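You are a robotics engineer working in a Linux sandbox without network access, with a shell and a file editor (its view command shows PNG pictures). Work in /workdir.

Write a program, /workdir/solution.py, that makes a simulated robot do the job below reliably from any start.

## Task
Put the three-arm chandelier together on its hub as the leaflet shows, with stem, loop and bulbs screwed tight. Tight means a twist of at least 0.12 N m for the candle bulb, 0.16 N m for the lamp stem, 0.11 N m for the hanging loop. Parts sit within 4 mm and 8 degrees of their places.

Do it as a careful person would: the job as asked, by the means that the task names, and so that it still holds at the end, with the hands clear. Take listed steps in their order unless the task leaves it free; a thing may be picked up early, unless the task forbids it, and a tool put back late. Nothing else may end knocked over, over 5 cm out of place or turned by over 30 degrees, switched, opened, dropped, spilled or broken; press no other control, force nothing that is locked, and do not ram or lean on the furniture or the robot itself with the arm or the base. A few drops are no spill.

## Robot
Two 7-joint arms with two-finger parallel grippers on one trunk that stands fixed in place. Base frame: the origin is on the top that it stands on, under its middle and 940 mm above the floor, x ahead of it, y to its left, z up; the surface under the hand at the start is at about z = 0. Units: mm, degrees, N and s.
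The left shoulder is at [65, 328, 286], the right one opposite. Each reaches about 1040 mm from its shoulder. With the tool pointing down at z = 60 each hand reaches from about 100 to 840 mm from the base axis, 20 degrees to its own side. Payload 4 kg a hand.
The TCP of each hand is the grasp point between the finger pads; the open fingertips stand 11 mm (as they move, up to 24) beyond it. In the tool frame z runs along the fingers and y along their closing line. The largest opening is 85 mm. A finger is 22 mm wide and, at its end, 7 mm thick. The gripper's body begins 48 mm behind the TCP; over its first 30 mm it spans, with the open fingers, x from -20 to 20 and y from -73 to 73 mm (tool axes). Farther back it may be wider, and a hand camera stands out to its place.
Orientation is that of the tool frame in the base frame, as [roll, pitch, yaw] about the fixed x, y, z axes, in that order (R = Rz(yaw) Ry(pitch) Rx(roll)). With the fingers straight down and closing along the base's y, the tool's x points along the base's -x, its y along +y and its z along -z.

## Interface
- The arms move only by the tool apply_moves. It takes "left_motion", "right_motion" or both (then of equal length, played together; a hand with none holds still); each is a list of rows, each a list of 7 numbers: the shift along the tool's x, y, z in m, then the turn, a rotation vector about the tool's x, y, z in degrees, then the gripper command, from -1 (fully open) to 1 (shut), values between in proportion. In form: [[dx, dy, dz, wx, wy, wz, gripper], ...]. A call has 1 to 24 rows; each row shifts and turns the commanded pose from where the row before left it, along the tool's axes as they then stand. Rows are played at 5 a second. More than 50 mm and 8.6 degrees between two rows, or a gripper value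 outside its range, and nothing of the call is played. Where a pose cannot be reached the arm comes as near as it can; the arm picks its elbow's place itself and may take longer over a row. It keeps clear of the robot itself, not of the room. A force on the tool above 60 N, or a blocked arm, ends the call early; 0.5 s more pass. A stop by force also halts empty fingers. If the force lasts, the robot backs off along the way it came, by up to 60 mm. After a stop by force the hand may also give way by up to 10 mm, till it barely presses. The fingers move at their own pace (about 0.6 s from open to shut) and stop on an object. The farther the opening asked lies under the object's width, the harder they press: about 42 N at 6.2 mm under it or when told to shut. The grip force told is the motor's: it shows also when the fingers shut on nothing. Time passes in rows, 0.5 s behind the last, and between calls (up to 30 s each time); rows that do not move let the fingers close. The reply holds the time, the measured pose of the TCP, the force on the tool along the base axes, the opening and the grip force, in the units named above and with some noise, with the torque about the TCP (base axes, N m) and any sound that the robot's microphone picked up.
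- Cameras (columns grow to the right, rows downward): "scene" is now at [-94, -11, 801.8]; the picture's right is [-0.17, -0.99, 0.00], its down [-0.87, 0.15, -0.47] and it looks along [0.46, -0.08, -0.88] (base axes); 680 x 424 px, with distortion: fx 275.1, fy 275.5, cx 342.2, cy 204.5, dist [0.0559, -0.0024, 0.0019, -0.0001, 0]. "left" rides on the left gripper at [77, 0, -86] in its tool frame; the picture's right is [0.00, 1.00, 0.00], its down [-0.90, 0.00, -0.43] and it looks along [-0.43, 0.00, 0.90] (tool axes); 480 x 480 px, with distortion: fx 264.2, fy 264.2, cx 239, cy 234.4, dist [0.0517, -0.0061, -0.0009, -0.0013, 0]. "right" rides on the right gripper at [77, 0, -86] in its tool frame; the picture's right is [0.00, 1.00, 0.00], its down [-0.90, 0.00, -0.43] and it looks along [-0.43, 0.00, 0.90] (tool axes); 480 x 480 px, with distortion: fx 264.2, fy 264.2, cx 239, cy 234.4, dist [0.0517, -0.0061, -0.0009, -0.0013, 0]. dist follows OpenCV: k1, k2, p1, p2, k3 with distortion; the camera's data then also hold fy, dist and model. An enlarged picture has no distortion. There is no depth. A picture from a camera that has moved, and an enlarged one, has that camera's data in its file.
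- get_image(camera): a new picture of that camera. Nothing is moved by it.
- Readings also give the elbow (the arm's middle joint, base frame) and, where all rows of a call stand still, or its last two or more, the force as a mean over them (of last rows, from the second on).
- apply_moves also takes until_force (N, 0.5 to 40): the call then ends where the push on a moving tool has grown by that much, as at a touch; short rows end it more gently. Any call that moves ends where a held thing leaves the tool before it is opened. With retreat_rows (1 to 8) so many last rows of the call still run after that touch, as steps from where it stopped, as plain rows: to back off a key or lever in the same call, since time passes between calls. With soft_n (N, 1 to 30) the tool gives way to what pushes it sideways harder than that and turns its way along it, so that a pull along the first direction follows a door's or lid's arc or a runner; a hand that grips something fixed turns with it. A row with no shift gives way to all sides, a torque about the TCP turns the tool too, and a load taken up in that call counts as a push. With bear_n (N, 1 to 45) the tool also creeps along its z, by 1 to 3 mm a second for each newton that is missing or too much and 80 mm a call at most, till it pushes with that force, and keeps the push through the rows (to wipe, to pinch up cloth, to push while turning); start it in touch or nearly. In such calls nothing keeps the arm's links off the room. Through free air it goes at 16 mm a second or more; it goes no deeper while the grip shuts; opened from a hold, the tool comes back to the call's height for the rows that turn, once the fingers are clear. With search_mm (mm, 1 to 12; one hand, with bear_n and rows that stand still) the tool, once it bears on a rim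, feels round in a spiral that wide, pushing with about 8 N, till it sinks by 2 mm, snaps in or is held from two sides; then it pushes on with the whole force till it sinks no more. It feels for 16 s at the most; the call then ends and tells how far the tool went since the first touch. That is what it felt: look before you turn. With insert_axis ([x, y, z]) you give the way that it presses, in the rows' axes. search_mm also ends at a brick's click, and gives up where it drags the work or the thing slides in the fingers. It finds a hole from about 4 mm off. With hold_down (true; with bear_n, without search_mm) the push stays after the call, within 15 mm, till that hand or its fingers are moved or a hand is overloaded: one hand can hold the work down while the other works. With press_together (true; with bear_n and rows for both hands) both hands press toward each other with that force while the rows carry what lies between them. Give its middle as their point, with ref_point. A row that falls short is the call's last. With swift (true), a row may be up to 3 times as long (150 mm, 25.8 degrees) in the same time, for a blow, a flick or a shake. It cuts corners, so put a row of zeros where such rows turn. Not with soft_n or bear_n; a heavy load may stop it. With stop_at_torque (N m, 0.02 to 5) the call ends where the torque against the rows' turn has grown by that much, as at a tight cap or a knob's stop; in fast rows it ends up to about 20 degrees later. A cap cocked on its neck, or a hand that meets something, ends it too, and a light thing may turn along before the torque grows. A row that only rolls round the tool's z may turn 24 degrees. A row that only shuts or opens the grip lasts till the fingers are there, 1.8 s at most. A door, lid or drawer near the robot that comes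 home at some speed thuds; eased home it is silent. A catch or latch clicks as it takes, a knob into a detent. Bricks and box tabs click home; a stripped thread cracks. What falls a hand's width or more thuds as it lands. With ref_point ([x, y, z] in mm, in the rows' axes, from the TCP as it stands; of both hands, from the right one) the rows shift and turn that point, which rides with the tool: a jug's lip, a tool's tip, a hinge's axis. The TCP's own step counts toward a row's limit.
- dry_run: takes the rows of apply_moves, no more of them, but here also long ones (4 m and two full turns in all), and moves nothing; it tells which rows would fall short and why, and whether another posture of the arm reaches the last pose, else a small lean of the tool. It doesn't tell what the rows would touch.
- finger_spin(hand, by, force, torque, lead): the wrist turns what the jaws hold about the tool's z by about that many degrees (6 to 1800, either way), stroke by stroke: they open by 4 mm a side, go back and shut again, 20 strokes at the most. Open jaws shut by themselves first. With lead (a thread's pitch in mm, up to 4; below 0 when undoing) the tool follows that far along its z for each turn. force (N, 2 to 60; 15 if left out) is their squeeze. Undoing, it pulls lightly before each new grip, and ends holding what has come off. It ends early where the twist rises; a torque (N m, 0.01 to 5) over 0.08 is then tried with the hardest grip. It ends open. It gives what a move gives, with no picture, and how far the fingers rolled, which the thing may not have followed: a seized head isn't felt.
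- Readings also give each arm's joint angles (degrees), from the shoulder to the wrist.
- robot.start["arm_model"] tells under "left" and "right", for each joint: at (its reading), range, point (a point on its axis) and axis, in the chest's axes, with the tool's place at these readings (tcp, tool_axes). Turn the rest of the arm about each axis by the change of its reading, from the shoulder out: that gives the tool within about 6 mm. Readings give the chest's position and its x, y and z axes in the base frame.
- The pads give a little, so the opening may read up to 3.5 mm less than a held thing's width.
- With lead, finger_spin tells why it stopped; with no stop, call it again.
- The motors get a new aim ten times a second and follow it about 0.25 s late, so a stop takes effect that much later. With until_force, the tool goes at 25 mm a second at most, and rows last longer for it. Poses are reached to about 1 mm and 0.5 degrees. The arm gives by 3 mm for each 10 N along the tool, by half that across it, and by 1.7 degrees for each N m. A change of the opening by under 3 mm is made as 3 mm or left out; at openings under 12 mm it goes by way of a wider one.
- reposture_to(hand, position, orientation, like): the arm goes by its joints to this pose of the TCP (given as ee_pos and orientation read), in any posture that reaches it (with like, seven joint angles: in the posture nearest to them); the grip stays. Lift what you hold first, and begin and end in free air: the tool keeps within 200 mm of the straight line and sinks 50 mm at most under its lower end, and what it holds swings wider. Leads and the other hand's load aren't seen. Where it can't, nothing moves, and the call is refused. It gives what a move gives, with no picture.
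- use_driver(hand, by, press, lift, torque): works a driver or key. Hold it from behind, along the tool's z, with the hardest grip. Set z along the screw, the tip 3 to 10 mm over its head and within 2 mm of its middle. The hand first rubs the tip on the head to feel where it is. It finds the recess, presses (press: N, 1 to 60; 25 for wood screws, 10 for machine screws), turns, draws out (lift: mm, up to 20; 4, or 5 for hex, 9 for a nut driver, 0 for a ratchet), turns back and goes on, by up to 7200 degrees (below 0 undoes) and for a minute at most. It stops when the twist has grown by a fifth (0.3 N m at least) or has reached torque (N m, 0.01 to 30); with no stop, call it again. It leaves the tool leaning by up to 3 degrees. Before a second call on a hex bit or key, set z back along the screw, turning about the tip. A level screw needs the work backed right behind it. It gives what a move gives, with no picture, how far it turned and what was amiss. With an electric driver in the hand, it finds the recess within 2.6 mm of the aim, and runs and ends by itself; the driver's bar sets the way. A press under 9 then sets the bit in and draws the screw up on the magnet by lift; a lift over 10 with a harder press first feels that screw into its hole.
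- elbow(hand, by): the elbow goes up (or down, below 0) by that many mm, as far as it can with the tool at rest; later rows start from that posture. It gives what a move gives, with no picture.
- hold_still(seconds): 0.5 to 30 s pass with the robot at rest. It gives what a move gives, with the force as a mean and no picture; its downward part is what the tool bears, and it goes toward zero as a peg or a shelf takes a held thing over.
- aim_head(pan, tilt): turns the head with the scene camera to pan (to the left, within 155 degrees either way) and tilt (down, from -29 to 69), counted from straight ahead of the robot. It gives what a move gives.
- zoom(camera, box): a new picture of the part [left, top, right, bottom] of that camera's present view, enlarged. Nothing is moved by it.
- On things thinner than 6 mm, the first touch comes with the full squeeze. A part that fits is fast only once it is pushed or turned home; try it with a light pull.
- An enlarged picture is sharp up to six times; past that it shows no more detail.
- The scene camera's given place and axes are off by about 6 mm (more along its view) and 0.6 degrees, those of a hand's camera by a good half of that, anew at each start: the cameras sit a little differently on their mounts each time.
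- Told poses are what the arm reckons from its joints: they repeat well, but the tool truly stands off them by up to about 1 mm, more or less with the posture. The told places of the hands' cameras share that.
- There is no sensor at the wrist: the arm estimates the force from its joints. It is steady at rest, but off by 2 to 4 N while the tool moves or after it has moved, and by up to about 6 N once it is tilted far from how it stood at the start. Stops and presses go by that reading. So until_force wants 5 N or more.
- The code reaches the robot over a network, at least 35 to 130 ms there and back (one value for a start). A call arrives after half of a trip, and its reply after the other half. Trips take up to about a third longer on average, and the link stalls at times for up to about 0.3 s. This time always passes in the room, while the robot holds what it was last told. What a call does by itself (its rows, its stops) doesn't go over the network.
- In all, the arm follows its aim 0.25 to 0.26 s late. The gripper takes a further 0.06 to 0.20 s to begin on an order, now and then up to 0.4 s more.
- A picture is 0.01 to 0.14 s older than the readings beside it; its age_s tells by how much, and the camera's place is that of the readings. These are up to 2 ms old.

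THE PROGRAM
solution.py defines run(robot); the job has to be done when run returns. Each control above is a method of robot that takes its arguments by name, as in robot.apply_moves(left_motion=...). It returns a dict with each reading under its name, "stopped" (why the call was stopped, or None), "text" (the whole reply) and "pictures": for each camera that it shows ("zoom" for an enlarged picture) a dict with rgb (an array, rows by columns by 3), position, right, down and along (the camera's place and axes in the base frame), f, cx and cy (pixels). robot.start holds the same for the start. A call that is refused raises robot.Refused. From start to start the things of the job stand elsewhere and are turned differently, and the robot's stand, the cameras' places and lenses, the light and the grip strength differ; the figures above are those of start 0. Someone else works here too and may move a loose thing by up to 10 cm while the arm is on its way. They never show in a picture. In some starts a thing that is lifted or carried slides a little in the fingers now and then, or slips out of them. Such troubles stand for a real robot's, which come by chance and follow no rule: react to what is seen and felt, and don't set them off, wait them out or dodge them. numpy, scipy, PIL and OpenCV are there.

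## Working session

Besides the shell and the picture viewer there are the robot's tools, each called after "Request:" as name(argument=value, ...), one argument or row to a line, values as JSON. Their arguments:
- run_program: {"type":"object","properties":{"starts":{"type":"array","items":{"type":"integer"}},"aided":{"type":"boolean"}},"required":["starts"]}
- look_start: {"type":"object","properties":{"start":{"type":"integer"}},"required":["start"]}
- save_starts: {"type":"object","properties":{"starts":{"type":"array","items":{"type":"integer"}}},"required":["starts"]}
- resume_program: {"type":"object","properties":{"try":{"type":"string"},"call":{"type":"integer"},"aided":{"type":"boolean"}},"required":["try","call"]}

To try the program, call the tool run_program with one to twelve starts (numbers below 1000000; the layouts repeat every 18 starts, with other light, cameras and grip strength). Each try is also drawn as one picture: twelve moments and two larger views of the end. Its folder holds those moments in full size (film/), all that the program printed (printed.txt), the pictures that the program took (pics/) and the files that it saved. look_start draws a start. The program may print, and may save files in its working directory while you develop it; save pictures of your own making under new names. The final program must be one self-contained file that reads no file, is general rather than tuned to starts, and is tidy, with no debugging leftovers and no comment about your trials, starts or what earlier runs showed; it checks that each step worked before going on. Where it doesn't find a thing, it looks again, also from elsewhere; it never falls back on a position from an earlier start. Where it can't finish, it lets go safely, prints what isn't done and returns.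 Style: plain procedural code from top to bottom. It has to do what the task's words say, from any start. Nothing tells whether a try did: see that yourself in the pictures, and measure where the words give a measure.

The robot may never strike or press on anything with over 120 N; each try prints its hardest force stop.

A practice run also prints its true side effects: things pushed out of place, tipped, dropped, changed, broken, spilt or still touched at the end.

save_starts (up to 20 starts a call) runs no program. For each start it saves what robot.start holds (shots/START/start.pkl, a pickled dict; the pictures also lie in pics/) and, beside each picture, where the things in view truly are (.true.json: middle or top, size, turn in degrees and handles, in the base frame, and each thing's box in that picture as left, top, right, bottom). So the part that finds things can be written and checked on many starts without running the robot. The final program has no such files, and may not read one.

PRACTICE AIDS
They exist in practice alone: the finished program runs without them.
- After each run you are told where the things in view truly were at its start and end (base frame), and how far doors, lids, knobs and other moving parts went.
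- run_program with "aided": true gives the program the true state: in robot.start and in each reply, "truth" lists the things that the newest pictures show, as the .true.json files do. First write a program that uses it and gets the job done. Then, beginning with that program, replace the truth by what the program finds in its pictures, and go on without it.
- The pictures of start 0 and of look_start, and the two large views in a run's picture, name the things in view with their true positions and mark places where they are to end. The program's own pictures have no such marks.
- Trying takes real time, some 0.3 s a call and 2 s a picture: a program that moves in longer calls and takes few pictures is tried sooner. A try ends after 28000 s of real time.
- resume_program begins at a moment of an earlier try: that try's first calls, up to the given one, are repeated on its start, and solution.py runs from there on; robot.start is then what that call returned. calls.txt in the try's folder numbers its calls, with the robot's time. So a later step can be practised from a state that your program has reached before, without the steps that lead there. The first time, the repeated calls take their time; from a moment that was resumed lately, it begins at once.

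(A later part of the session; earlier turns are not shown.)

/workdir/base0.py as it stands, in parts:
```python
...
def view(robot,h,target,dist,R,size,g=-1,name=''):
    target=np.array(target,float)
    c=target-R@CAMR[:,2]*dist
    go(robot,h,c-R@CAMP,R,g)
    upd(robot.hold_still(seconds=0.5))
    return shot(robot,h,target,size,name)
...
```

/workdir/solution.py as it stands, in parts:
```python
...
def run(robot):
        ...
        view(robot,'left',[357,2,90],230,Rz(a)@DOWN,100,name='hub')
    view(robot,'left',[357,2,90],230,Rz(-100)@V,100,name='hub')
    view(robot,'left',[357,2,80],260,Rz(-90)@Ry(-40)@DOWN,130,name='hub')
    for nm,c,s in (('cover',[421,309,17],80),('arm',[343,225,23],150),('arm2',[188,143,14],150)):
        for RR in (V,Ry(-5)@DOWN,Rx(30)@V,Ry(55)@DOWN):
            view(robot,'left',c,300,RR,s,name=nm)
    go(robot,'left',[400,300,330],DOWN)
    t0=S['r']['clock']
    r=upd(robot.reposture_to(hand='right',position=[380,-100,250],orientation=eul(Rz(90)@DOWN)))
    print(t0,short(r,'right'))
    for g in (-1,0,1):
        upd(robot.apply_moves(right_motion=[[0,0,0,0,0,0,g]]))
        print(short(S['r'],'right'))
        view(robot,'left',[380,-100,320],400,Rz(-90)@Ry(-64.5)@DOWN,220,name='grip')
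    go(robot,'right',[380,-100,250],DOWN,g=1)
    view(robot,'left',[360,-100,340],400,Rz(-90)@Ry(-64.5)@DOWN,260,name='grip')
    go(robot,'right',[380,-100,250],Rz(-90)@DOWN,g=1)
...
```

View /workdir/tmp/m2.png

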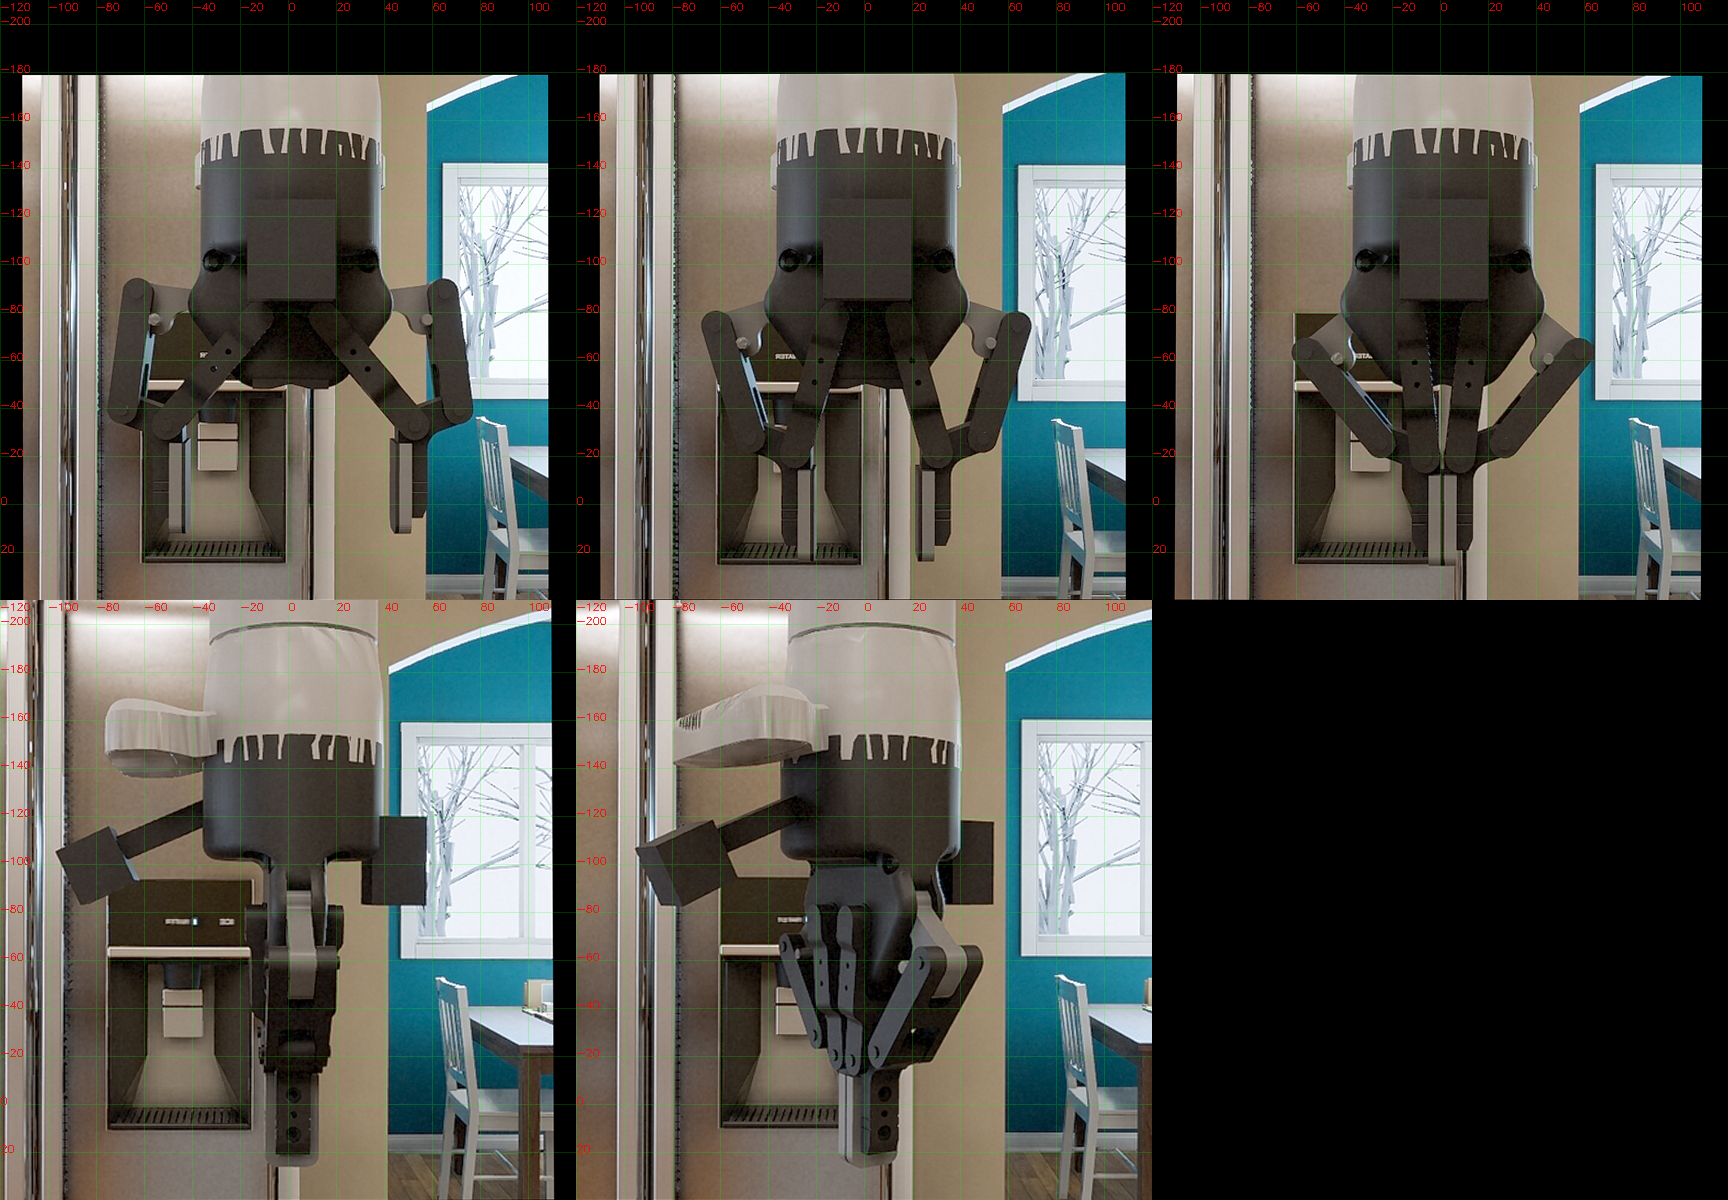

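```bash
mkdir -p /workdir/src; cd /workdir; cat > src/00_head.py <<'E'
"""Puts the three-arm chandelier together on its hub, in the order of the leaflet.

Parts are found and measured by fitting their known outlines to the edges in pictures from
several sides. Lying parts are passed from hand to hand to get them upright. Lengths are in mm,
angles in degrees, and poses are 4 x 4 matrices in the base frame unless they are named otherwise.
"""
from functools import lru_cache

import cv2
import numpy as np
from scipy.spatial.transform import Rotation

# ---------------------------------------------------------------- poses

X, Y, Z = np.eye(3)


def unit(v):
    return v / np.maximum(np.linalg.norm(v, axis=-1, keepdims=True), 1e-9)


def pose(rotation=np.eye(3), place=(0, 0, 0)):
    T = np.eye(4)
    T[:3, :3], T[:3, 3] = rotation, place
    return T


def shift(x, y, z):
    return pose(place=(x, y, z))


def turn(axis, angle):
    return pose(cv2.Rodrigues(np.radians(angle) * np.asarray(axis, float))[0])


def twist(v):
    """The pose made by a shift v[:3] and a rotation vector v[3:] in radians."""
    return pose(cv2.Rodrigues(np.array(v[3:], float))[0], v[:3])


def inverse(T):
    return pose(T[:3, :3].T, -T[:3, :3].T @ T[:3, 3])


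def carry(T, points):
    return np.asarray(points, float) @ T[:3, :3].T + T[:3, 3]


def frame(z, x, place=(0, 0, 0)):
    """The pose with this z axis whose x axis comes nearest to x."""
    z = unit(np.asarray(z, float))
    y = unit(np.cross(z, x))
    return pose(np.stack([np.cross(y, z), y, z], 1), place)


def angle_between(a, b):
    return np.degrees(np.arccos(np.clip(unit(a) @ unit(b), -1, 1)))


def apart(A, B):
    """Distance and angle between two poses."""
    cosine = (np.trace(A[:3, :3].T @ B[:3, :3]) - 1) / 2
    return np.linalg.norm(A[:3, 3] - B[:3, 3]), np.degrees(np.arccos(np.clip(cosine, -1, 1)))


E
cat > src/10_shapes.py <<'E'
# ---------------------------------------------------------------- the parts' shapes
# Each part has z up as it sits in the lamp, and its origin on the axis by which it is joined.
# ("round", x, profile): the (radius, z) profile turned about the upright through (x, 0).
# ("tube", radius, path): a round bar along an (x, z) path.  ("box", low corner, high corner).
# ("marks", corners): a closed line that is seen on the surface.

RING = [(16.3 * np.sin(a), 33.0 + 16.3 * np.cos(a)) for a in np.linspace(0, 2 * np.pi, 25)]
SLOT_RADIUS = 19.0
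SOCKET_X = 96.0
SLOT = [(SLOT_RADIUS + a * 4.2, b * 4.2, 0) for a, b in ((1, 1), (-1, 1), (-1, -1), (1, -1))]
SHAPES = {
    "hub": [("round", 0, [(0, -28), (29, -28), (29, -1), (28.2, 0), (0, 0)]),
            ("round", 0, [(0, -1), (4.9, -1), (4.9, 39), (4, 40), (0, 40)])]
           + [("marks", carry(turn(Z, a), SLOT)) for a in (0, 120, 240)],
    "arm": [("box", (-3.8, -3.8, -19), (3.8, 3.8, 0.5)), ("box", (-9, -6, 0), (9, 6, 8)),
            ("tube", 3.6, [(9, 4), (17, 4.5), (25, 2), (36, -7), (47, -16), (60, -19.5), (76, -18), (89, -10), (96, 0)]),
            ("round", SOCKET_X, [(0, 0), (4, 0), (15, 4), (15, 7), (9, 7), (9, 55), (8.2, 56), (5.5, 56),
                                 (5.5, 42), (0, 42)])],
    "cover": [("round", 0, [(5.5, 0), (29, 0), (29, 9), (22, 13), (12, 16), (5.5, 16), (5.5, 0)])],
    "stem": [("round", 0, [(0, 20), (5.3, 20), (5.3, 0), (12, 0), (13, 3), (9.5, 15), (14.5, 27), (16, 40), (14.5, 55),
                           (9, 70), (7.5, 85), (11, 96), (10, 100), (4, 100), (4, 111), (3, 112), (0, 112)])],
    "loop": [("round", 0, [(0, 13), (4.3, 13), (4.3, 0), (12, 0), (11.5, 10), (8, 16), (5, 18), (0, 18)]),
             ("tube", 3.7, RING)],
    "cup": [("round", 0, [(9.8, 0), (26, 0), (26, 13), (23.5, 13), (23.5, 3), (9.8, 3), (9.8, 0)])],
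    "sleeve": [("round", 0, [(10, 0), (13.4, 0), (13.4, 46), (10, 46), (10, 0)])],
    "bulb": [("round", 0, [(0, 0), (3, 0), (5.5, 2.5), (5.5, 14), (9, 14), (10, 16), (11.5, 25), (16, 35), (17.5, 44),
                           (17, 53), (13.5, 65), (7.5, 78), (2.5, 86), (0, 86)])],
}


E
cat > src/12_solid.py <<'E'
def along(path, step):
    """Evenly spread points on a path, with its direction at each."""
    points, ways = [], []
    path = np.asarray(path, float)
    for a, b in zip(path[:-1], path[1:]):
        n = int(np.linalg.norm(b - a) / step + 0.6)
        points += [a + (b - a) * (k + 0.5) / n for k in range(n)]
        ways += [unit(b - a)] * n
    return np.array(points), np.array(ways)


def path_distance(u, v, path):
    """Distance from plane points to a path, and whether the closed path encloses them."""
    distance, inside = np.full(u.shape, 1e6, np.float32), np.zeros(u.shape, bool)
    for (a, b), (c, d) in zip(path[:-1], path[1:]):
        if a == 0 and c == 0:
            continue
        s = np.clip(((u - a) * (c - a) + (v - b) * (d - b)) / ((c - a) ** 2 + (d - b) ** 2), 0, 1)
        distance = np.minimum(distance, np.hypot(u - a - s * (c - a), v - b - s * (d - b)))
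        if b != d:
            inside ^= ((b > v) != (d > v)) & (u < a + (v - b) * (c - a) / (d - b))
    return distance, inside


def box_distance(points, low, high):
    out = np.maximum(np.asarray(low) - points, points - np.asarray(high))
    return np.linalg.norm(np.maximum(out, 0), axis=-1) + np.minimum(out.max(-1), 0)


def surface_distance(kind, points):
    """Signed distance from points in a part's frame to its surface."""
    x, y, z = np.moveaxis(points, -1, 0)
    nearest = np.full(x.shape, 1e6)
    for form, *size in SHAPES[kind]:
        if form == "round":
            distance, inside = path_distance(np.hypot(x - size[0], y), z, size[1])
            nearest = np.minimum(nearest, np.where(inside, -distance, distance))
        elif form == "tube":
            nearest = np.minimum(nearest, np.hypot(path_distance(x, z, size[1])[0], y) - size[0])
        elif form == "box":
            nearest = np.minimum(nearest, box_distance(points, *size))
    return nearest


@lru_cache(None)
def bounds(kind):
    corners = []
    for form, *size in SHAPES[kind]:
        if form == "round":
            corners += [(size[0] + s * r, s * r, z) for r, z in size[1] for s in (-1, 1)]
        elif form == "tube":
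            corners += [np.array([x, 0, z]) + s * size[0] for x, z in size[1] for s in (-1, 1)]
        elif form == "box":
            corners += size
    return np.min(corners, 0).astype(float), np.max(corners, 0).astype(float)


@lru_cache(None)
def voxels(kind):
    """The inside of a part on a grid of half millimetres, and the grid's first point."""
    low, high = bounds(kind)
    xs, ys, zs = (np.arange(a - 1, b + 1.2, 0.5, dtype=np.float32) for a, b in zip(low, high))
    slabs = [surface_distance(kind, np.stack(np.meshgrid(part, ys, zs, indexing="ij"), -1)) < -0.45
             for part in np.array_split(xs, len(xs) // 4)]
    return np.concatenate(slabs), low - 1


@lru_cache(None)
def samples(kind, step):
    """The points from which a part's outline is drawn.

    creases: point, direction and the normals of both faces (opposed where the edge always shows);
    walls: x of the axis, radius, z and the profile's direction; bars: point, direction, radius.
    """
    creases, walls, bars = [np.zeros((0, 12))], [np.zeros((0, 5))], [np.zeros((0, 7))]
    for form, *size in SHAPES[kind]:
        lines = []
        if form == "round":
            profile = np.array(size[1], float)
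            points, ways = along(profile, step)
            walls.append(np.c_[np.full(len(points), size[0]), points, ways][ways[:, 1] > 0.05])
            ways = unit(np.diff(profile, axis=0))
            for (r, z), before, after in zip(profile[1:], ways, np.roll(ways, -1, 0)):
                a = np.linspace(0, 2 * np.pi, int(2 * np.pi * r / step), endpoint=False)
                out = np.stack([np.cos(a), np.sin(a), 0 * a], 1)
                first, second = (out * way[1] - Z * way[0] for way in (before, after))
                creases.append(np.c_[out * r + (size[0], 0, z), np.cross(Z, out), first,
                                     -first if before @ after < 0.5 else second])
        elif form == "tube":
            points, ways = along([(x, 0, z) for x, z in size[1]], step)
            bars.append(np.c_[points, ways, np.full(len(points), size[0])])
        elif form == "box":
            low, high = np.array(size, float)
            picks = [np.array(p) for p in np.ndindex(2, 2, 2)]
            lines = [[np.where(p, high, low), np.where(q, high, low)] for p in picks for q in picks
                     if (q >= p).all() and (q - p).sum() == 1]
        else:
            lines = [[*size[0], size[0][0]]]
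        for line in lines:
            points, ways = along(line, step)
            if len(points):
                creases.append(np.c_[points, ways, np.tile([1, 1, 1, -1, -1, -1], (len(points), 1))])
    return np.concatenate(creases), np.concatenate(walls), np.concatenate(bars)


def hidden_by(kind, points, eye):
    """Which points a part hides from an eye; all in the part's frame."""
    grid, first = voxels(kind)
    low, high = bounds(kind)
    way = unit(eye - points) + 1e-9
    a, b = (low - points) / way, (high - points) / way
    enter, leave = np.maximum(np.minimum(a, b).max(1), 0), np.maximum(a, b).min(1)
    depth = enter[:, None] + (leave - enter)[:, None] * np.linspace(0.05, 1, 36) ** 1.5
    cell = np.rint((points[:, None] + depth[..., None] * way[:, None] - first) * 2)
    cell = np.clip(cell, 0, np.array(grid.shape) - 1).astype(int)
    return grid[cell[..., 0], cell[..., 1], cell[..., 2]].any(1) & (leave > enter)


def outline(kind, eye, step):
    """Points and directions of the edges that an eye sees on a part; all in the part's frame."""
    creases, walls, bars = samples(kind, step)
    sight = eye - creases[:, :3]
    found = [creases[(sight * creases[:, 6:9]).sum(1) * (sight * creases[:, 9:]).sum(1) <= 0, :6]]
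    x, r, z, dr, dz = walls.T
    cosine = (r - dr / dz * (z - eye[2])) / np.maximum(np.hypot(eye[0] - x, eye[1]), 1e-6)
    aside = unit(np.cross(bars[:, 3:6], eye - bars[:, :3])) * bars[:, 6:]
    for side in (-1, 1):
        a = np.arctan2(eye[1], eye[0] - x) + side * np.arccos(np.clip(cosine, -1, 1))
        c, s = np.cos(a), np.sin(a)
        found.append(np.stack([x + r * c, r * s, z, dr * c, dr * s, dz], 1)[abs(cosine) < 0.95])
        found.append(np.c_[bars[:, :3] + side * aside, bars[:, 3:6]])
    found = np.concatenate(found)
    found = found[abs((unit(eye - found[:, :3]) * found[:, 3:]).sum(1)) < 0.96]
    found = found[~hidden_by(kind, found[:, :3], eye)]
    return found[:, :3], found[:, 3:]


def middle(kind, T):
    return carry(T, np.mean(bounds(kind), 0))


E
cat > src/20_fit.py <<'E'
# ---------------------------------------------------------------- fitting outlines to pictures
# A view is a picture with its camera's pose ("eye"), its lens and the hands that may be in the way.


def edge_field(rgb, blur):
    """Per pixel, the products xx, xy and yy of the colour gradient."""
    image = cv2.GaussianBlur(np.sqrt(rgb.astype(np.float32) + 12) * 20, (0, 0), blur)
    gx, gy = (cv2.Sobel(image, cv2.CV_32F, a, 1 - a, scale=0.125) for a in (1, 0))
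    return np.stack([(gx * gx).mean(2), (gx * gy).mean(2), (gy * gy).mean(2)], -1)


def edge_strength(field, nx, ny):
    """The gradient across a line with this normal, and what is left of it if a slant is held against it."""
    xx, xy, yy = np.moveaxis(field, -1, 0)
    across = np.maximum(xx * nx * nx + 2 * xy * nx * ny + yy * ny * ny, 0)
    slope = np.sqrt(across)
    return slope, np.maximum(slope - 2.2 * np.sqrt(np.maximum(xx + yy - across, 0)) - 0.3, 0)


def project(view, points):
    local = (points - view["eye"][:3, 3]) @ view["eye"][:3, :3]
    return local[..., :2] / np.maximum(local[..., 2:], 1) * view["f"] + view["centre"]


def seen_outline(view, kind, T, step, others=()):
    """The part's outline in a view: its points in the room, their pixels and the normals there."""
    eye = view["eye"][:3, 3]
    points, ways = outline(kind, carry(inverse(T), eye), step)
    points, ways = carry(T, points), ways @ T[:3, :3].T
    pixels = project(view, points)
    keep = ((pixels > 3) & (pixels < np.array(view["rgb"].shape[1::-1]) - 4)).all(1)
    for tool, width in view["hands"]:
        back = inverse(tool)
        keep &= ~hidden_by_hand(width, carry(back, points), carry(back, eye))
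    for other_kind, other_pose in others:
        back = inverse(other_pose)
        keep &= ~hidden_by(other_kind, carry(back, points), carry(back, eye))
    normals = unit(project(view, points + 0.1 * ways) - pixels)[:, ::-1] * (1, -1)
    return points[keep], pixels[keep], normals[keep]


def edges_near(view, kind, T, reach, step, others=()):
    """For each outline point: where it is, the way in which a move of it shows, the size of a pixel
    there, and the offsets (along that way) and weights of the strongest edges within reach."""
    points, pixels, normals = seen_outline(view, kind, T, step, others)
    if len(points) == 0:
        return points, points, np.zeros(0), np.zeros((0, 6)), np.zeros((0, 6))
    local = carry(inverse(view["eye"]), points)
    way = np.c_[normals, -(normals * local[:, :2]).sum(1) / local[:, 2]] @ view["eye"][:3, :3].T
    grain = np.maximum(local[:, 2], 20) / view["f"]
    n = int(np.clip(reach / np.median(grain), 4, 70))
    line = (pixels[:, None] + np.arange(-n, n + 1)[:, None] * normals[:, None]).astype(np.float32)
    field = cv2.remap(view["field"], line, None, cv2.INTER_LINEAR)
    slope, strength = edge_strength(field, normals[:, :1], normals[:, 1:])
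    before, at, after = slope[:, :-2], slope[:, 1:-1], slope[:, 2:]
    weight = ((at > before) & (at >= after)) * strength[:, 1:-1] ** 2 / (strength[:, 1:-1] ** 2 + 6)
    offset = np.arange(1 - n, n) + np.clip((after - before) / np.maximum(4 * at - 2 * before - 2 * after, 1e-6), -1, 1)
    best = np.argsort(-weight * (1 - 0.5 * abs(offset) / n), 1)[:, :6]
    return (points, way, grain, np.take_along_axis(offset, best, 1) * grain[:, None],
            np.take_along_axis(weight, best, 1))


def settle(J, offsets, weights, spread, stiffness, strain):
    """The change of the unknowns that best lays the outline points on edges, against a spring."""
    change = np.zeros(J.shape[1])
    for _ in range(6):
        likely = weights * np.exp(-0.5 * ((offsets - (J @ change)[:, None]) / spread[:, None]) ** 2)
        likely /= (likely.sum(1, keepdims=True) + 0.25) * spread[:, None] ** 2 * 8
        change = np.linalg.solve((J.T * likely.sum(1)) @ J + stiffness,
                                 J.T @ (likely * offsets).sum(1) - stiffness @ strain)
    return change


def agreement(views, kind, T, others=()):
    """The share of the part's visible outline that lies on edges in the views."""
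    found = [edges_near(view, kind, T, 1.0, 2.0, others) for view in views]
    _, _, grain, offsets, weights = (np.concatenate(a) for a in zip(*found))
    near = np.exp(-0.5 * (offsets / np.maximum(0.5, grain)[:, None]) ** 4)
    return float(np.minimum(2 * weights * near, 1).max(1, initial=0).sum() / (len(grain) + 10))


def fit(views, kind, T, doubt, others=(), slack=(20, 20, 20, 20, 20, 20), axes=np.eye(3)):
    """Lays a part's outline on the edges of the views, starting from a pose that is off by about doubt.

    slack is how far it is expected to shift along, and turn about, the given axes.
    """
    both = np.kron(np.eye(2), axes)
    stiffness = both @ np.diag(np.r_[slack[:3], np.radians(slack[3:])] ** -2.0) @ both.T
    strain = np.zeros(6)
    for spread in [*np.geomspace(doubt, 0.3, 2 + int(3 * np.log(doubt / 0.3))), 0.25]:
        found = [edges_near(view, kind, T, 3 * spread, 3.0 if spread > 0.6 else 1.5, others) for view in views]
        points, way, grain, offsets, weights = (np.concatenate(a) for a in zip(*found))
        centre = middle(kind, T)
        J = np.c_[way, np.cross(points - centre, way)]
        change = settle(J, offsets, weights, np.maximum(spread, 0.8 * grain), stiffness, strain)
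        strain += change
        T = shift(*centre) @ twist(change) @ shift(*-centre) @ T
    return T, agreement(views, kind, T, others)


E
cat > src/14_hand.py <<'E'
# ---------------------------------------------------------------- the hand's shape


def fingertip(width):
    """How far the fingertips stand beyond the TCP at this opening."""
    return np.sqrt(57.5 ** 2 - (width / 2 - 5.5) ** 2) - 33


def hand_boxes(width):
    """The hand as boxes (low corner, high corner) in the tool frame: pads first, cameras last."""
    y, tip = width / 2, fingertip(width)
    finger = [((-11, y, tip - 38), (11, y + 7, tip)), ((-8, y + 6, tip - 45), (8, y + 13.5, tip - 6)),
              ((-19, y, -75), (19, y + 15, tip - 37)), ((-14, y + 12, -80), (14, y + 33, tip - 43)),
              ((-14, 20, -95), (14, 62 + width / 8, -52 + width / 8))]
    pairs = [box for (a, b, c), (d, e, f) in finger for box in (((a, b, c), (d, e, f)), ((a, -e, c), (d, -b, f)))]
    return np.array(pairs + [((-20, -43, -104), (20, 43, -48)), ((-38, -27, -260), (38, 27, -101)),
                             ((-27, -38, -260), (27, 38, -101)), ((-58, -18, -121), (-30, 18, -82)),
                             ((30, -46, -170), (80, 46, -136)), ((60, -20, -118), (100, 20, -82))], float)


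def hidden_by_hand(width, points, eye):
    """Which points a hand hides from an eye; all in the tool frame."""
    boxes = hand_boxes(width) + np.array([[-1.0], [1.0]])
    boxes = boxes[box_distance(eye, boxes[:, 0], boxes[:, 1]) > 5]
    way = (eye - points + 1e-9)[:, None]
    a, b = (boxes[:, 0] - points[:, None]) / way, (boxes[:, 1] - points[:, None]) / way
    return (np.minimum(np.maximum(a, b).min(2), 1) > np.maximum(np.minimum(a, b).max(2), 0)).any(1)


E
cat > dev.py <<'E'
import glob,pickle,json,sys,time
from PIL import Image
for _f in sorted(glob.glob('/workdir/src/*.py')): exec(compile(open(_f).read(),_f,'exec'),globals())
np.set_printoptions(precision=2,suppress=True,linewidth=160)
def mkview(p,hand=None,corr=np.eye(4)):
    told=pose(np.stack([p['right'],p['down'],p['along']],1),p['position'])
    return dict(rgb=p['rgb'],told=told,eye=told@corr,f=p['f'],centre=np.array([p['cx'],p['cy']]),hands=[],field=edge_field(p['rgb'],1.0),camera=hand)
def draw(view,items,scale=1,step=1.5):
    im=cv2.resize(view['rgb'],None,fx=scale,fy=scale,interpolation=cv2.INTER_CUBIC).copy()
    for n,(k,T) in enumerate(items):
        _,px,_=seen_outline(view,k,T,step)
        for u,v in (px+.5)*scale-.5: cv2.circle(im,(int(round(u*16)),int(round(v*16))),12,[(0,255,0),(255,0,255),(0,255,255),(255,255,0),(255,60,60)][n%5],-1,cv2.LINE_AA,4)
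    return im
def sheet(ims,cols,out='/workdir/tmp/m.png',scale=1):
    h=max(i.shape[0] for i in ims);w=max(i.shape[1] for i in ims)
    M=np.zeros((h*((len(ims)+cols-1)//cols),w*cols,3),'u1')
    for k,i in enumerate(ims): M[k//cols*h:k//cols*h+i.shape[0],k%cols*w:k%cols*w+i.shape[1]]=i
    if scale!=1: M=cv2.resize(M,None,fx=scale,fy=scale,interpolation=cv2.INTER_AREA)
    Image.fromarray(M).save(out)
def rpy(T): return Rotation.from_matrix(T[:3,:3]).as_euler('xyz',degrees=True)
E
python3 - <<'E'
exec(open('/workdir/dev.py').read())
for s in (0,1,2,3,18):
    d=pickle.load(open(f'/workdir/shots/{s}/start.pkl','rb'))
    for h in('left','right'):
        p=d['pictures'][h];v=mkview(p)
        T=pose(Rotation.from_euler('xyz',d[h+'_orientation'],degrees=True).as_matrix(),d[h+'_ee_pos'])
        M=inverse(T)@v['eye'];print(s,h,M[:3,3],rpy(M),p['f'],p['cx'],p['cy'])
L=pickle.load(open('/workdir/runs/006_start0/log.pkl','rb'))
V=[mkview(l['pic'],l['hand']) for l in L if l['name']=='hub']
T=shift(357,2,82)@turn(Z,178)
ims=[]
for v in V:
    t=time.time();T1,s=fit([v],'hub',T,3,slack=(5,5,3,.5,.5,3));print(T1[:3,3],rpy(T1),s,time.time()-t)
    ims.append(draw(v,[('hub',T1)]))
sheet([ims[i] for i in (0,3,7,8,10,17)],3)
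E
```

```text
0 left [ 76.5   0.6 -86.9] [-25.52   0.05  90.03] 264.2 239.0 234.4
0 right [ 76.9    0.53 -87.2 ] [-25.49   0.09  90.07] 264.2 239.0 234.4
1 left [ 76.75   0.43 -86.57] [-25.5    0.06  90.11] 264.2 239.0 234.4
1 right [ 77.     0.57 -87.2 ] [-25.48   0.02  90.08] 264.2 239.0 234.4
2 left [ 76.8   0.3 -86.8] [-25.57  -0.1   90.08] 264.2 239.0 234.4
2 right [ 76.75   0.3  -87.33] [-25.49  -0.06  90.08] 264.2 239.0 234.4
3 left [ 76.9   0.2 -87. ] [-25.43  -0.02  90.01] 264.2 239.0 234.4
3 right [ 76.75   0.65 -87.13] [-25.45  -0.04  90.02] 264.2 239.0 234.4
18 left [ 76.75   0.57 -86.77] [-25.55  -0.01  89.99] 264.2 239.0 234.4
18 right [ 76.75   0.47 -87.43] [-25.48  -0.05  89.93] 264.2 239.0 234.4
[357.86  -1.06  85.13] [ -0.1    0.07 178.11] 0.8492897996746439 0.18689560890197754
[357.1   -0.21  84.7 ] [  0.14   0.17 178.  ] 0.8476031831948145 0.01945662498474121
[355.85   1.07  85.67] [  0.2    0.19 178.1 ] 0.853257548629732 0.01830911636352539
[356.15   2.43  85.64] [  0.43   0.14 178.05] 0.8148237514728202 0.019392967224121094
[357.75   3.47  86.43] [  0.41   0.18 178.12] 0.7668071081009811 0.019011974334716797
[359.34   2.85  86.43] [  0.23  -0.1  178.1 ] 0.7495095412275725 0.01837158203125
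[360.03   1.04  86.05] [  0.11  -0.24 178.17] 0.8557879815582644 0.018388748168945312
[357.22   1.33  87.19] [  0.13  -0.01 178.17] 0.8975270092599718 0.016032695770263672
[355.9   -0.82  84.19] [  0.09   0.04 178.09] 0.8938796177465927 0.016252517700195312
[355.72   1.15  85.76] [  0.2    0.19 178.12] 0.853563122535273 0.017453670501708984
[356.54   5.64  79.95] [  0.26  -0.04 178.07] 0.8599188377916627 0.016400575637817383
[356.77   5.76  79.96] [  0.21  -0.04 178.07] 0.8375710095290959 0.01767134666442871
[357.12   5.93  80.37] [  0.13  -0.04 178.07] 0.8568985694014724 0.0164182186126709
[358.76   5.09  80.96] [  0.11  -0.   178.08] 0.8464691260733842 0.019768476486206055
[359.86   3.47  80.71] [  0.26  -0.05 178.04] 0.7852020102506745 0.017788171768188477
[359.93   2.31  80.9 ] [  0.14   0.   178.16] 0.784153495563688 0.019344329833984375
[359.9    2.36  81.  ] [  0.14  -0.01 178.15] 0.7768033750555681 0.021007061004638672
[358.7    0.12  81.88] [ -0.11  -0.33 177.77] 0.839571013103076 0.020119667053222656
```

View /workdir/tmp/m.png

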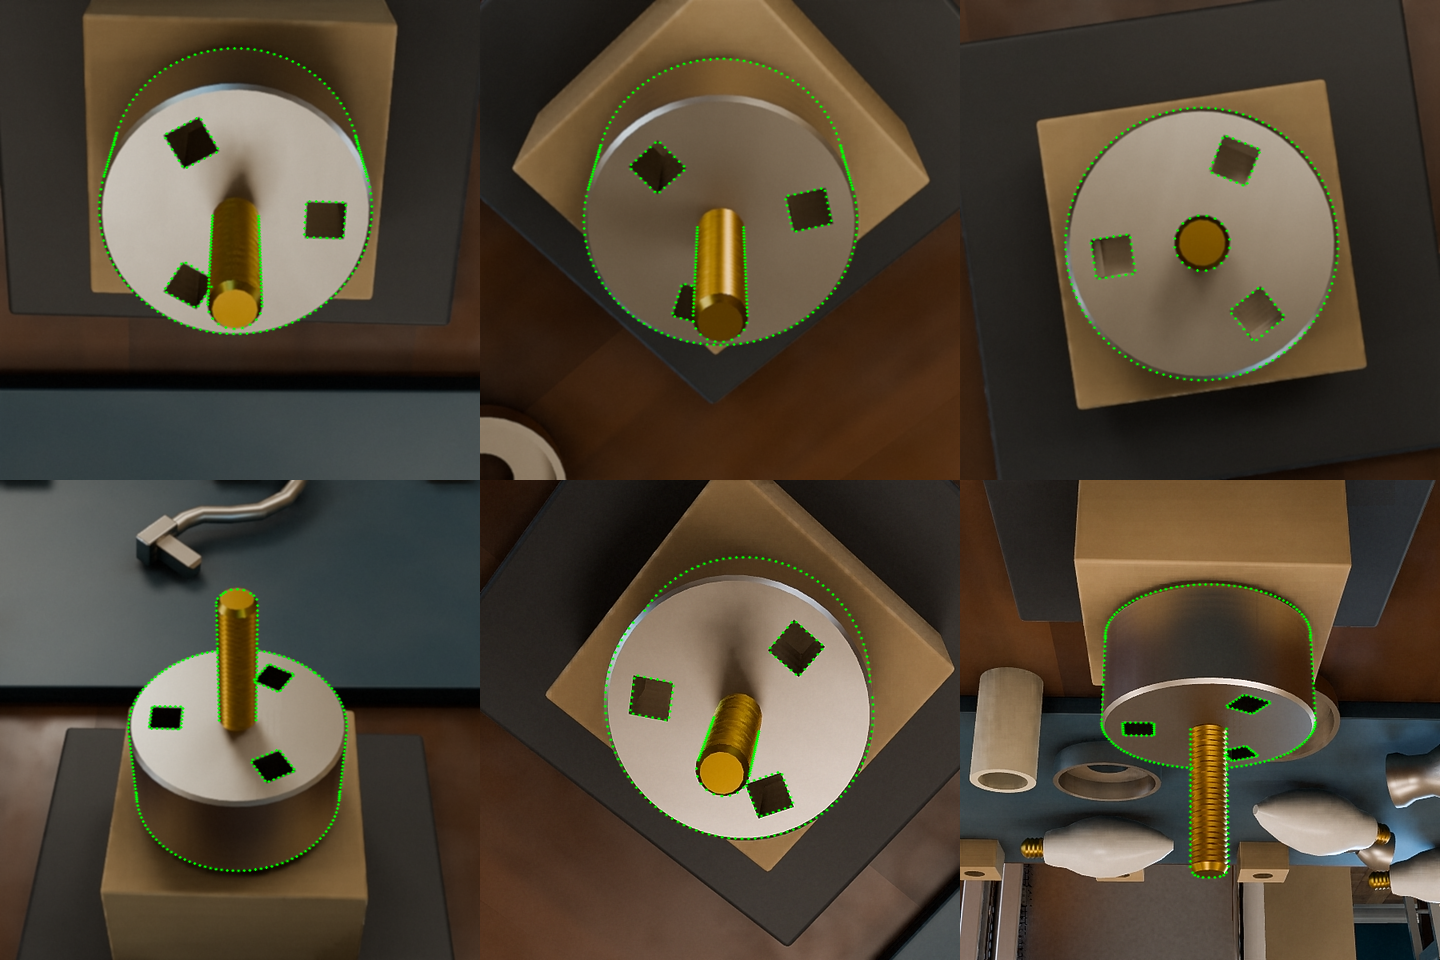

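```bash
cd /workdir; sed -i 's/-first if before @ after < 0.5 else second/-first if before @ after < 0.75 else second/' src/12_solid.py
cat > shapefit.py <<'E'
def setshape(kind,shape,vox=False):
    SHAPES[kind]=shape; samples.cache_clear()
    if vox: voxels.cache_clear(); bounds.cache_clear()
def bundle(groups,kind,build,th,corr=None,sched=(1.5,1,.7,.5,.35,.25,.2,.2,.2),sig=1.5,jit=0.35,fpar=False):
    """groups: list of [views,T]"""
    from scipy.spatial import cKDTree
    th=np.array(th,float); allv=[v for g in groups for v in g[0]]
    nG=len(groups); o_c=6*nG; o_v=o_c+14; o_t=o_v+3*len(allv); N=o_t+len(th)
    cs=np.r_[[3]*3,[.006]*3,.01 if fpar else 1e-6] if corr is not None else np.full(7,1e-6)
    sd=np.r_[np.tile([20,20,20,.3,.3,.3],nG),cs,cs,[jit]*(3*len(allv)),np.broadcast_to(sig,len(th))]
    K=np.diag(sd**-2.); strain=np.zeros(N)
    for spread in sched:
        setshape(kind,build(th),True)
        Js=[];O=[];W=[];G=[];keep=[];iv=0
        for gi,(views,T) in enumerate(groups):
            for v in views:
                P,way,gr,off,w=edges_near(v,kind,T,3*spread,1.0)
                J=np.zeros((len(P),N)); J[:,6*gi:6*gi+6]=np.c_[way,np.cross(P-T[:3,3],way)]
                l=carry(inverse(v['eye']),P); wl=way@v['eye'][:3,:3]; c=o_c+7*(v['camera']=='left')
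                J[:,c:c+6]=-np.c_[wl,np.cross(l,wl)]; J[:,c+6]=(wl[:,:2]*l[:,:2]).sum(1)
                J[:,o_v+3*iv:o_v+3*iv+3]=-way; iv+=1
                Js.append(J);O.append(off);W.append(w);G.append(gr);keep.append((carry(inverse(T),v['eye'][:3,3]),carry(inverse(T),P),way@T[:3,:3]))
        for k in range(len(th)):
            t2=th.copy();t2[k]+=1e-3;setshape(kind,build(t2))
            for J,(e,P,w) in zip(Js,keep):
                Q,_=outline(kind,e,1.0);d,i=cKDTree(Q).query(P)
                J[:,o_t+k]=np.where(d<.02,((Q[i]-P)*w).sum(1)/1e-3,0).clip(-2,2)
        ch=settle(np.vstack(Js),np.vstack(O),np.vstack(W),np.maximum(spread,.8*np.concatenate(G)),K,strain); strain+=ch
        th+=ch[o_t:]
        for gi,g in enumerate(groups): g[1]=shift(*g[1][:3,3])@twist(ch[6*gi:6*gi+6])@pose(g[1][:3,:3])
        for iv,v in enumerate(allv):
            c=o_c+7*(v['camera']=='left'); v['eye']=shift(*ch[o_v+3*iv:o_v+3*iv+3])@v['eye']@twist(ch[c:c+6]); v['f']*=1+ch[c+6]
    setshape(kind,build(th),True)
    if corr is not None:
        for i,h in enumerate(('right','left')):
            s=strain[o_c+7*i:o_c+7*i+7];corr[h]=corr[h]@twist(s[:6]);print(h,s[:3],np.degrees(s[3:6]),s[6])
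    print('jit',strain[o_v:o_t].reshape(-1,3).T)
    return th
def rectify(v,T,box,s=8):
    # plane through the part's axis facing the eye (or xz plane)
    x,z=np.meshgrid(np.arange(box[0],box[1],1/s),np.arange(box[3],box[2],-1/s))
    px=project(v,carry(T,np.stack([x,0*x,z],-1))).astype('f4')
    im=cv2.remap(v['rgb'],px,None,cv2.INTER_CUBIC);ov=im.copy()
    for a in range(-200,200,10):
        cv2.line(ov,(int((a-box[0])*s),0),(int((a-box[0])*s),9999),(0,255,0));cv2.putText(im,str(a),(int((a-box[0])*s),10),0,.35,(255,255,0))
        cv2.line(ov,(0,int((box[3]-a)*s)),(9999,int((box[3]-a)*s)),(0,255,0));cv2.putText(im,str(a),(0,int((box[3]-a)*s)),0,.35,(255,255,0))
    return cv2.addWeighted(im,.75,ov,.25,0)
E
python3 - <<'E'
exec(open('/workdir/dev.py').read());exec(open('/workdir/shapefit.py').read())
L=pickle.load(open('/workdir/runs/006_start0/log.pkl','rb'))
def hub(t):
    S=[(t[0] + a * t[1], b * t[2], 0) for a, b in ((1, 1), (-1, 1), (-1, -1), (1, -1))]
    return [("round", 0, [(0, t[3]), (t[4], t[3]), (t[4], t[5]), (t[6], 0), (t[7], 0), (t[7], t[8]), (t[9], t[10]), (0, t[10])])]+ [("marks", carry(turn(Z, a), S)) for a in (0, 120, 240)]
for fp in (True,False):
    V=[mkview(l['pic'],l['hand']) for l in L if l['name']=='hub']
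    corr=dict(left=np.eye(4),right=np.eye(4))
    G=[[V,shift(357,2,82)@turn(Z,178)]]
    th=[19,4.2,4.2,-30,29,-1,28,4.9,38.5,3.7,40]
    bundle(G,'hub',lambda t:hub(th),[],corr,sched=(3,3,2,1.5,1,.7,.5))
    V=[mkview(l['pic'],l['hand'],corr[l['hand']]) for l in L if l['name']=='hub'];G[0][0]=V
    th=bundle(G,'hub',hub,th,corr,sched=(.5,.35,.25,.2,.2),fpar=fp)
    print(th,G[0][1][:3,3],rpy(G[0][1]),agreement(V,'hub',G[0][1]))
pickle.dump(corr,open('tmp/corr0.pkl','wb'))
sheet([draw(V[i],[('hub',G[0][1])]) for i in (0,8,17)],3)
E
```

```text
right [-0.21  0.74  5.27] [ 0.2   0.12 -0.1 ] 1.7772454687263515e-11
left [-4.11 -0.54 -1.37] [ 0.08  0.28 -0.3 ] -1.0583233925332278e-10
jit [[-0.23 -0.58 -0.29 -0.25 -0.68 -0.59 -0.49 -0.19  1.01 -0.23 -0.08 -0.19  0.04 -0.02  0.26  0.55  0.56  1.39]
 [ 0.72  0.46  0.25  0.24  0.26  0.44  0.78  0.18 -0.02  0.19 -0.66 -0.74 -0.87 -0.45 -0.16 -0.3  -0.32  0.01]
 [ 0.4   0.13 -0.09 -0.18 -0.22 -0.07  0.13 -0.04 -0.05 -0.07 -0.05 -0.09 -0.03 -0.01  0.04  0.07  0.05  0.06]]
right [ 0.33  0.11 -3.51] [-0.01 -0.08  0.11] -0.009474170168819615
left [ 0.9  -0.3  -3.02] [-0.24 -0.17  0.26] -0.01120699038828252
jit [[-0.28 -0.6  -0.37 -0.32 -0.68 -0.68 -0.65 -0.16  1.15 -0.26  0.09 -0.06  0.11 -0.    0.24  0.56  0.58  1.33]
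 [ 0.78  0.45  0.18  0.15  0.18  0.33  0.75  0.23 -0.24  0.1  -0.51 -0.64 -0.81 -0.43 -0.14 -0.28 -0.3   0.19]
 [ 0.34  0.09 -0.04 -0.16 -0.23 -0.15 -0.04  0.03  0.36 -0.05  0.32  0.29  0.28  0.01 -0.18 -0.22 -0.24 -0.4 ]]
[ 19.52   4.24   4.24 -27.83  29.8   -1.93  28.77   4.99  39.19   4.13  40.91] [357.33   1.49  82.  ] [  0.14  -0.   178.13] 0.8759546066785338
right [-0.21  0.74  5.27] [ 0.2   0.12 -0.1 ] 1.7772454687263515e-11
left [-4.11 -0.54 -1.37] [ 0.08  0.28 -0.3 ] -1.0583233925332278e-10
jit [[-0.23 -0.58 -0.29 -0.25 -0.68 -0.59 -0.49 -0.19  1.01 -0.23 -0.08 -0.19  0.04 -0.02  0.26  0.55  0.56  1.39]
 [ 0.72  0.46  0.25  0.24  0.26  0.44  0.78  0.18 -0.02  0.19 -0.66 -0.74 -0.87 -0.45 -0.16 -0.3  -0.32  0.01]
 [ 0.4   0.13 -0.09 -0.18 -0.22 -0.07  0.13 -0.04 -0.05 -0.07 -0.05 -0.09 -0.03 -0.01  0.04  0.07  0.05  0.06]]
right [ 0.32  0.09 -4.51] [-0.   -0.08  0.11] -1.6457051271692425e-10
left [ 0.95 -0.23 -4.45] [-0.19 -0.19  0.26] -2.2531314912489693e-10
jit [[-0.28 -0.6  -0.37 -0.32 -0.68 -0.68 -0.64 -0.18  1.14 -0.27  0.06 -0.09  0.09 -0.01  0.25  0.58  0.59  1.39]
 [ 0.8   0.46  0.21  0.18  0.21  0.36  0.78  0.22 -0.27  0.13 -0.57 -0.68 -0.84 -0.45 -0.14 -0.29 -0.31  0.19]
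 [ 0.35  0.09 -0.03 -0.17 -0.23 -0.17 -0.03  0.01  0.33 -0.04  0.28  0.23  0.24 -0.   -0.16 -0.19 -0.23 -0.27]]
[ 19.42   4.22   4.22 -27.66  29.64  -1.9   28.63   4.96  39.06   4.11  40.75] [357.33   1.52  81.93] [  0.12  -0.   178.13] 0.8770329248605387
```

View /workdir/tmp/m.png

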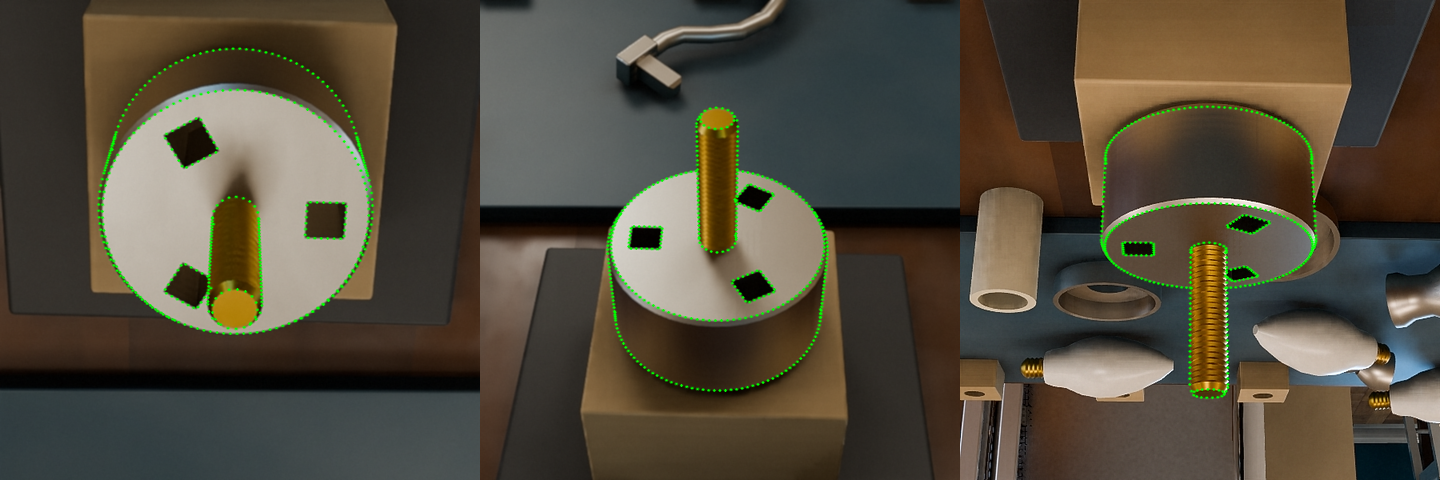

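```bash
cd /workdir; python3 - <<'E'
import re
s=open('/workdir/src/10_shapes.py').read()
s=s.replace('''[("round", 0, [(0, -28), (29, -28), (29, -1), (28.2, 0), (0, 0)]),
            ("round", 0, [(0, -1), (4.9, -1), (4.9, 39), (4, 40), (0, 40)])]''','''[("round", 0, [(0, -28), (28, -28), (29, -26), (29, -1.9), (28, 0), (4.85, 0), (4.85, 38.3), (4, 40), (0, 40)])]''').replace('a * 4.2, b * 4.2','a * 4.13, b * 4.13')
open('/workdir/src/10_shapes.py','w').write(s)
exec(open('/workdir/dev.py').read());exec(open('/workdir/shapefit.py').read())
L=pickle.load(open('/workdir/runs/006_start0/log.pkl','rb'))
V=[mkview(l['pic'],l['hand']) for l in L if l['name']=='hub']
corr=dict(left=np.eye(4),right=np.eye(4))
G=[[V,shift(357,2,82)@turn(Z,178)]]
sh=SHAPES['hub']
bundle(G,'hub',lambda t:sh,[],corr,sched=(3,3,2,1.5,1,.7,.5,.35,.25,.2,.2))
print(G[0][1][:3,3],rpy(G[0][1]))
pickle.dump(corr,open('tmp/corr0.pkl','wb'))
def at(kind,c,z,x): 
    T=frame(z,x); T[:3,3]=np.array(c)-middle(kind,T); return T
d=lambda a,e=0:np.array([np.cos(np.radians(a)),np.sin(np.radians(a)),np.tan(np.radians(e))])
init=dict(stem=at('stem',[497,-161,25],d(25),Z),bulb=at('bulb',[420,-244,26],d(150),Z),loop=at('loop',[441,-306,17],d(169,-11),d(-101)),
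 cup=at('cup',[310,-196,15],Z,X),sleeve=at('sleeve',[274,-131,23],Z,X),cover=at('cover',[421,309,17],Z,X),arm=at('arm',[343,225,23],d(139,10),d(49,3)),arm2=at('arm',[188,143,14],d(227,-6),d(137,-3)))
ims=[];P={}
for n,T in init.items():
    k=n.strip('2')
    V=[mkview(l['pic'],l['hand'],corr[l['hand']]) for l in L if l['name']==n]
    T,s=fit(V,k,T,3);print(n,middle(k,T),T[:3,2],s);P[n]=T
    ims+=[draw(v,[(k,T)]) for v in V[:2]]
pickle.dump(P,open('tmp/P0.pkl','wb'))
sheet(ims,4)
E
```

```text
right [0.22 0.32 6.48] [0.12 0.01 0.04] 5.118367865316915e-10
left [-3.15 -1.61 -0.04] [-0.14  0.02 -0.01] 4.533177093265895e-11
jit [[-0.26 -0.6  -0.35 -0.34 -0.69 -0.66 -0.61 -0.25  1.11 -0.29 -0.11 -0.25  0.01 -0.01  0.31  0.66  0.67  1.65]
 [ 0.91  0.57  0.32  0.31  0.37  0.53  0.92  0.17 -0.04  0.24 -0.85 -0.91 -1.   -0.5  -0.2  -0.37 -0.38 -0.07]
 [ 0.34  0.08 -0.04 -0.18 -0.21 -0.13  0.01  0.13 -0.08 -0.03  0.17  0.12  0.16 -0.03 -0.15 -0.13 -0.13  0.09]]
[357.31   1.68  81.63] [  0.17  -0.02 178.09]
stem [ 496.42 -162.03   25.17] [ 0.9   0.43 -0.02] 0.5794676752830024
bulb [ 419.97 -244.74   26.38] [-0.87  0.5   0.01] 0.739608148179754
loop [ 441.14 -307.8    15.18] [-0.96  0.15 -0.23] 0.5506701714379943
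cup [ 310.5  -196.98   14.97] [-0.  0.  1.] 0.6787388558245785
sleeve [ 274.04 -131.74   22.38] [ 0. -0.  1.] 0.9302043421334265
cover [420.86 309.67  16.27] [-0.  0.  1.] 0.8363505768453938
arm [343.73 224.53  23.99] [-0.77  0.6   0.2 ] 0.5231095802239567
arm2 [189.04 143.32  15.11] [-0.65 -0.75 -0.08] 0.538750988363056
```

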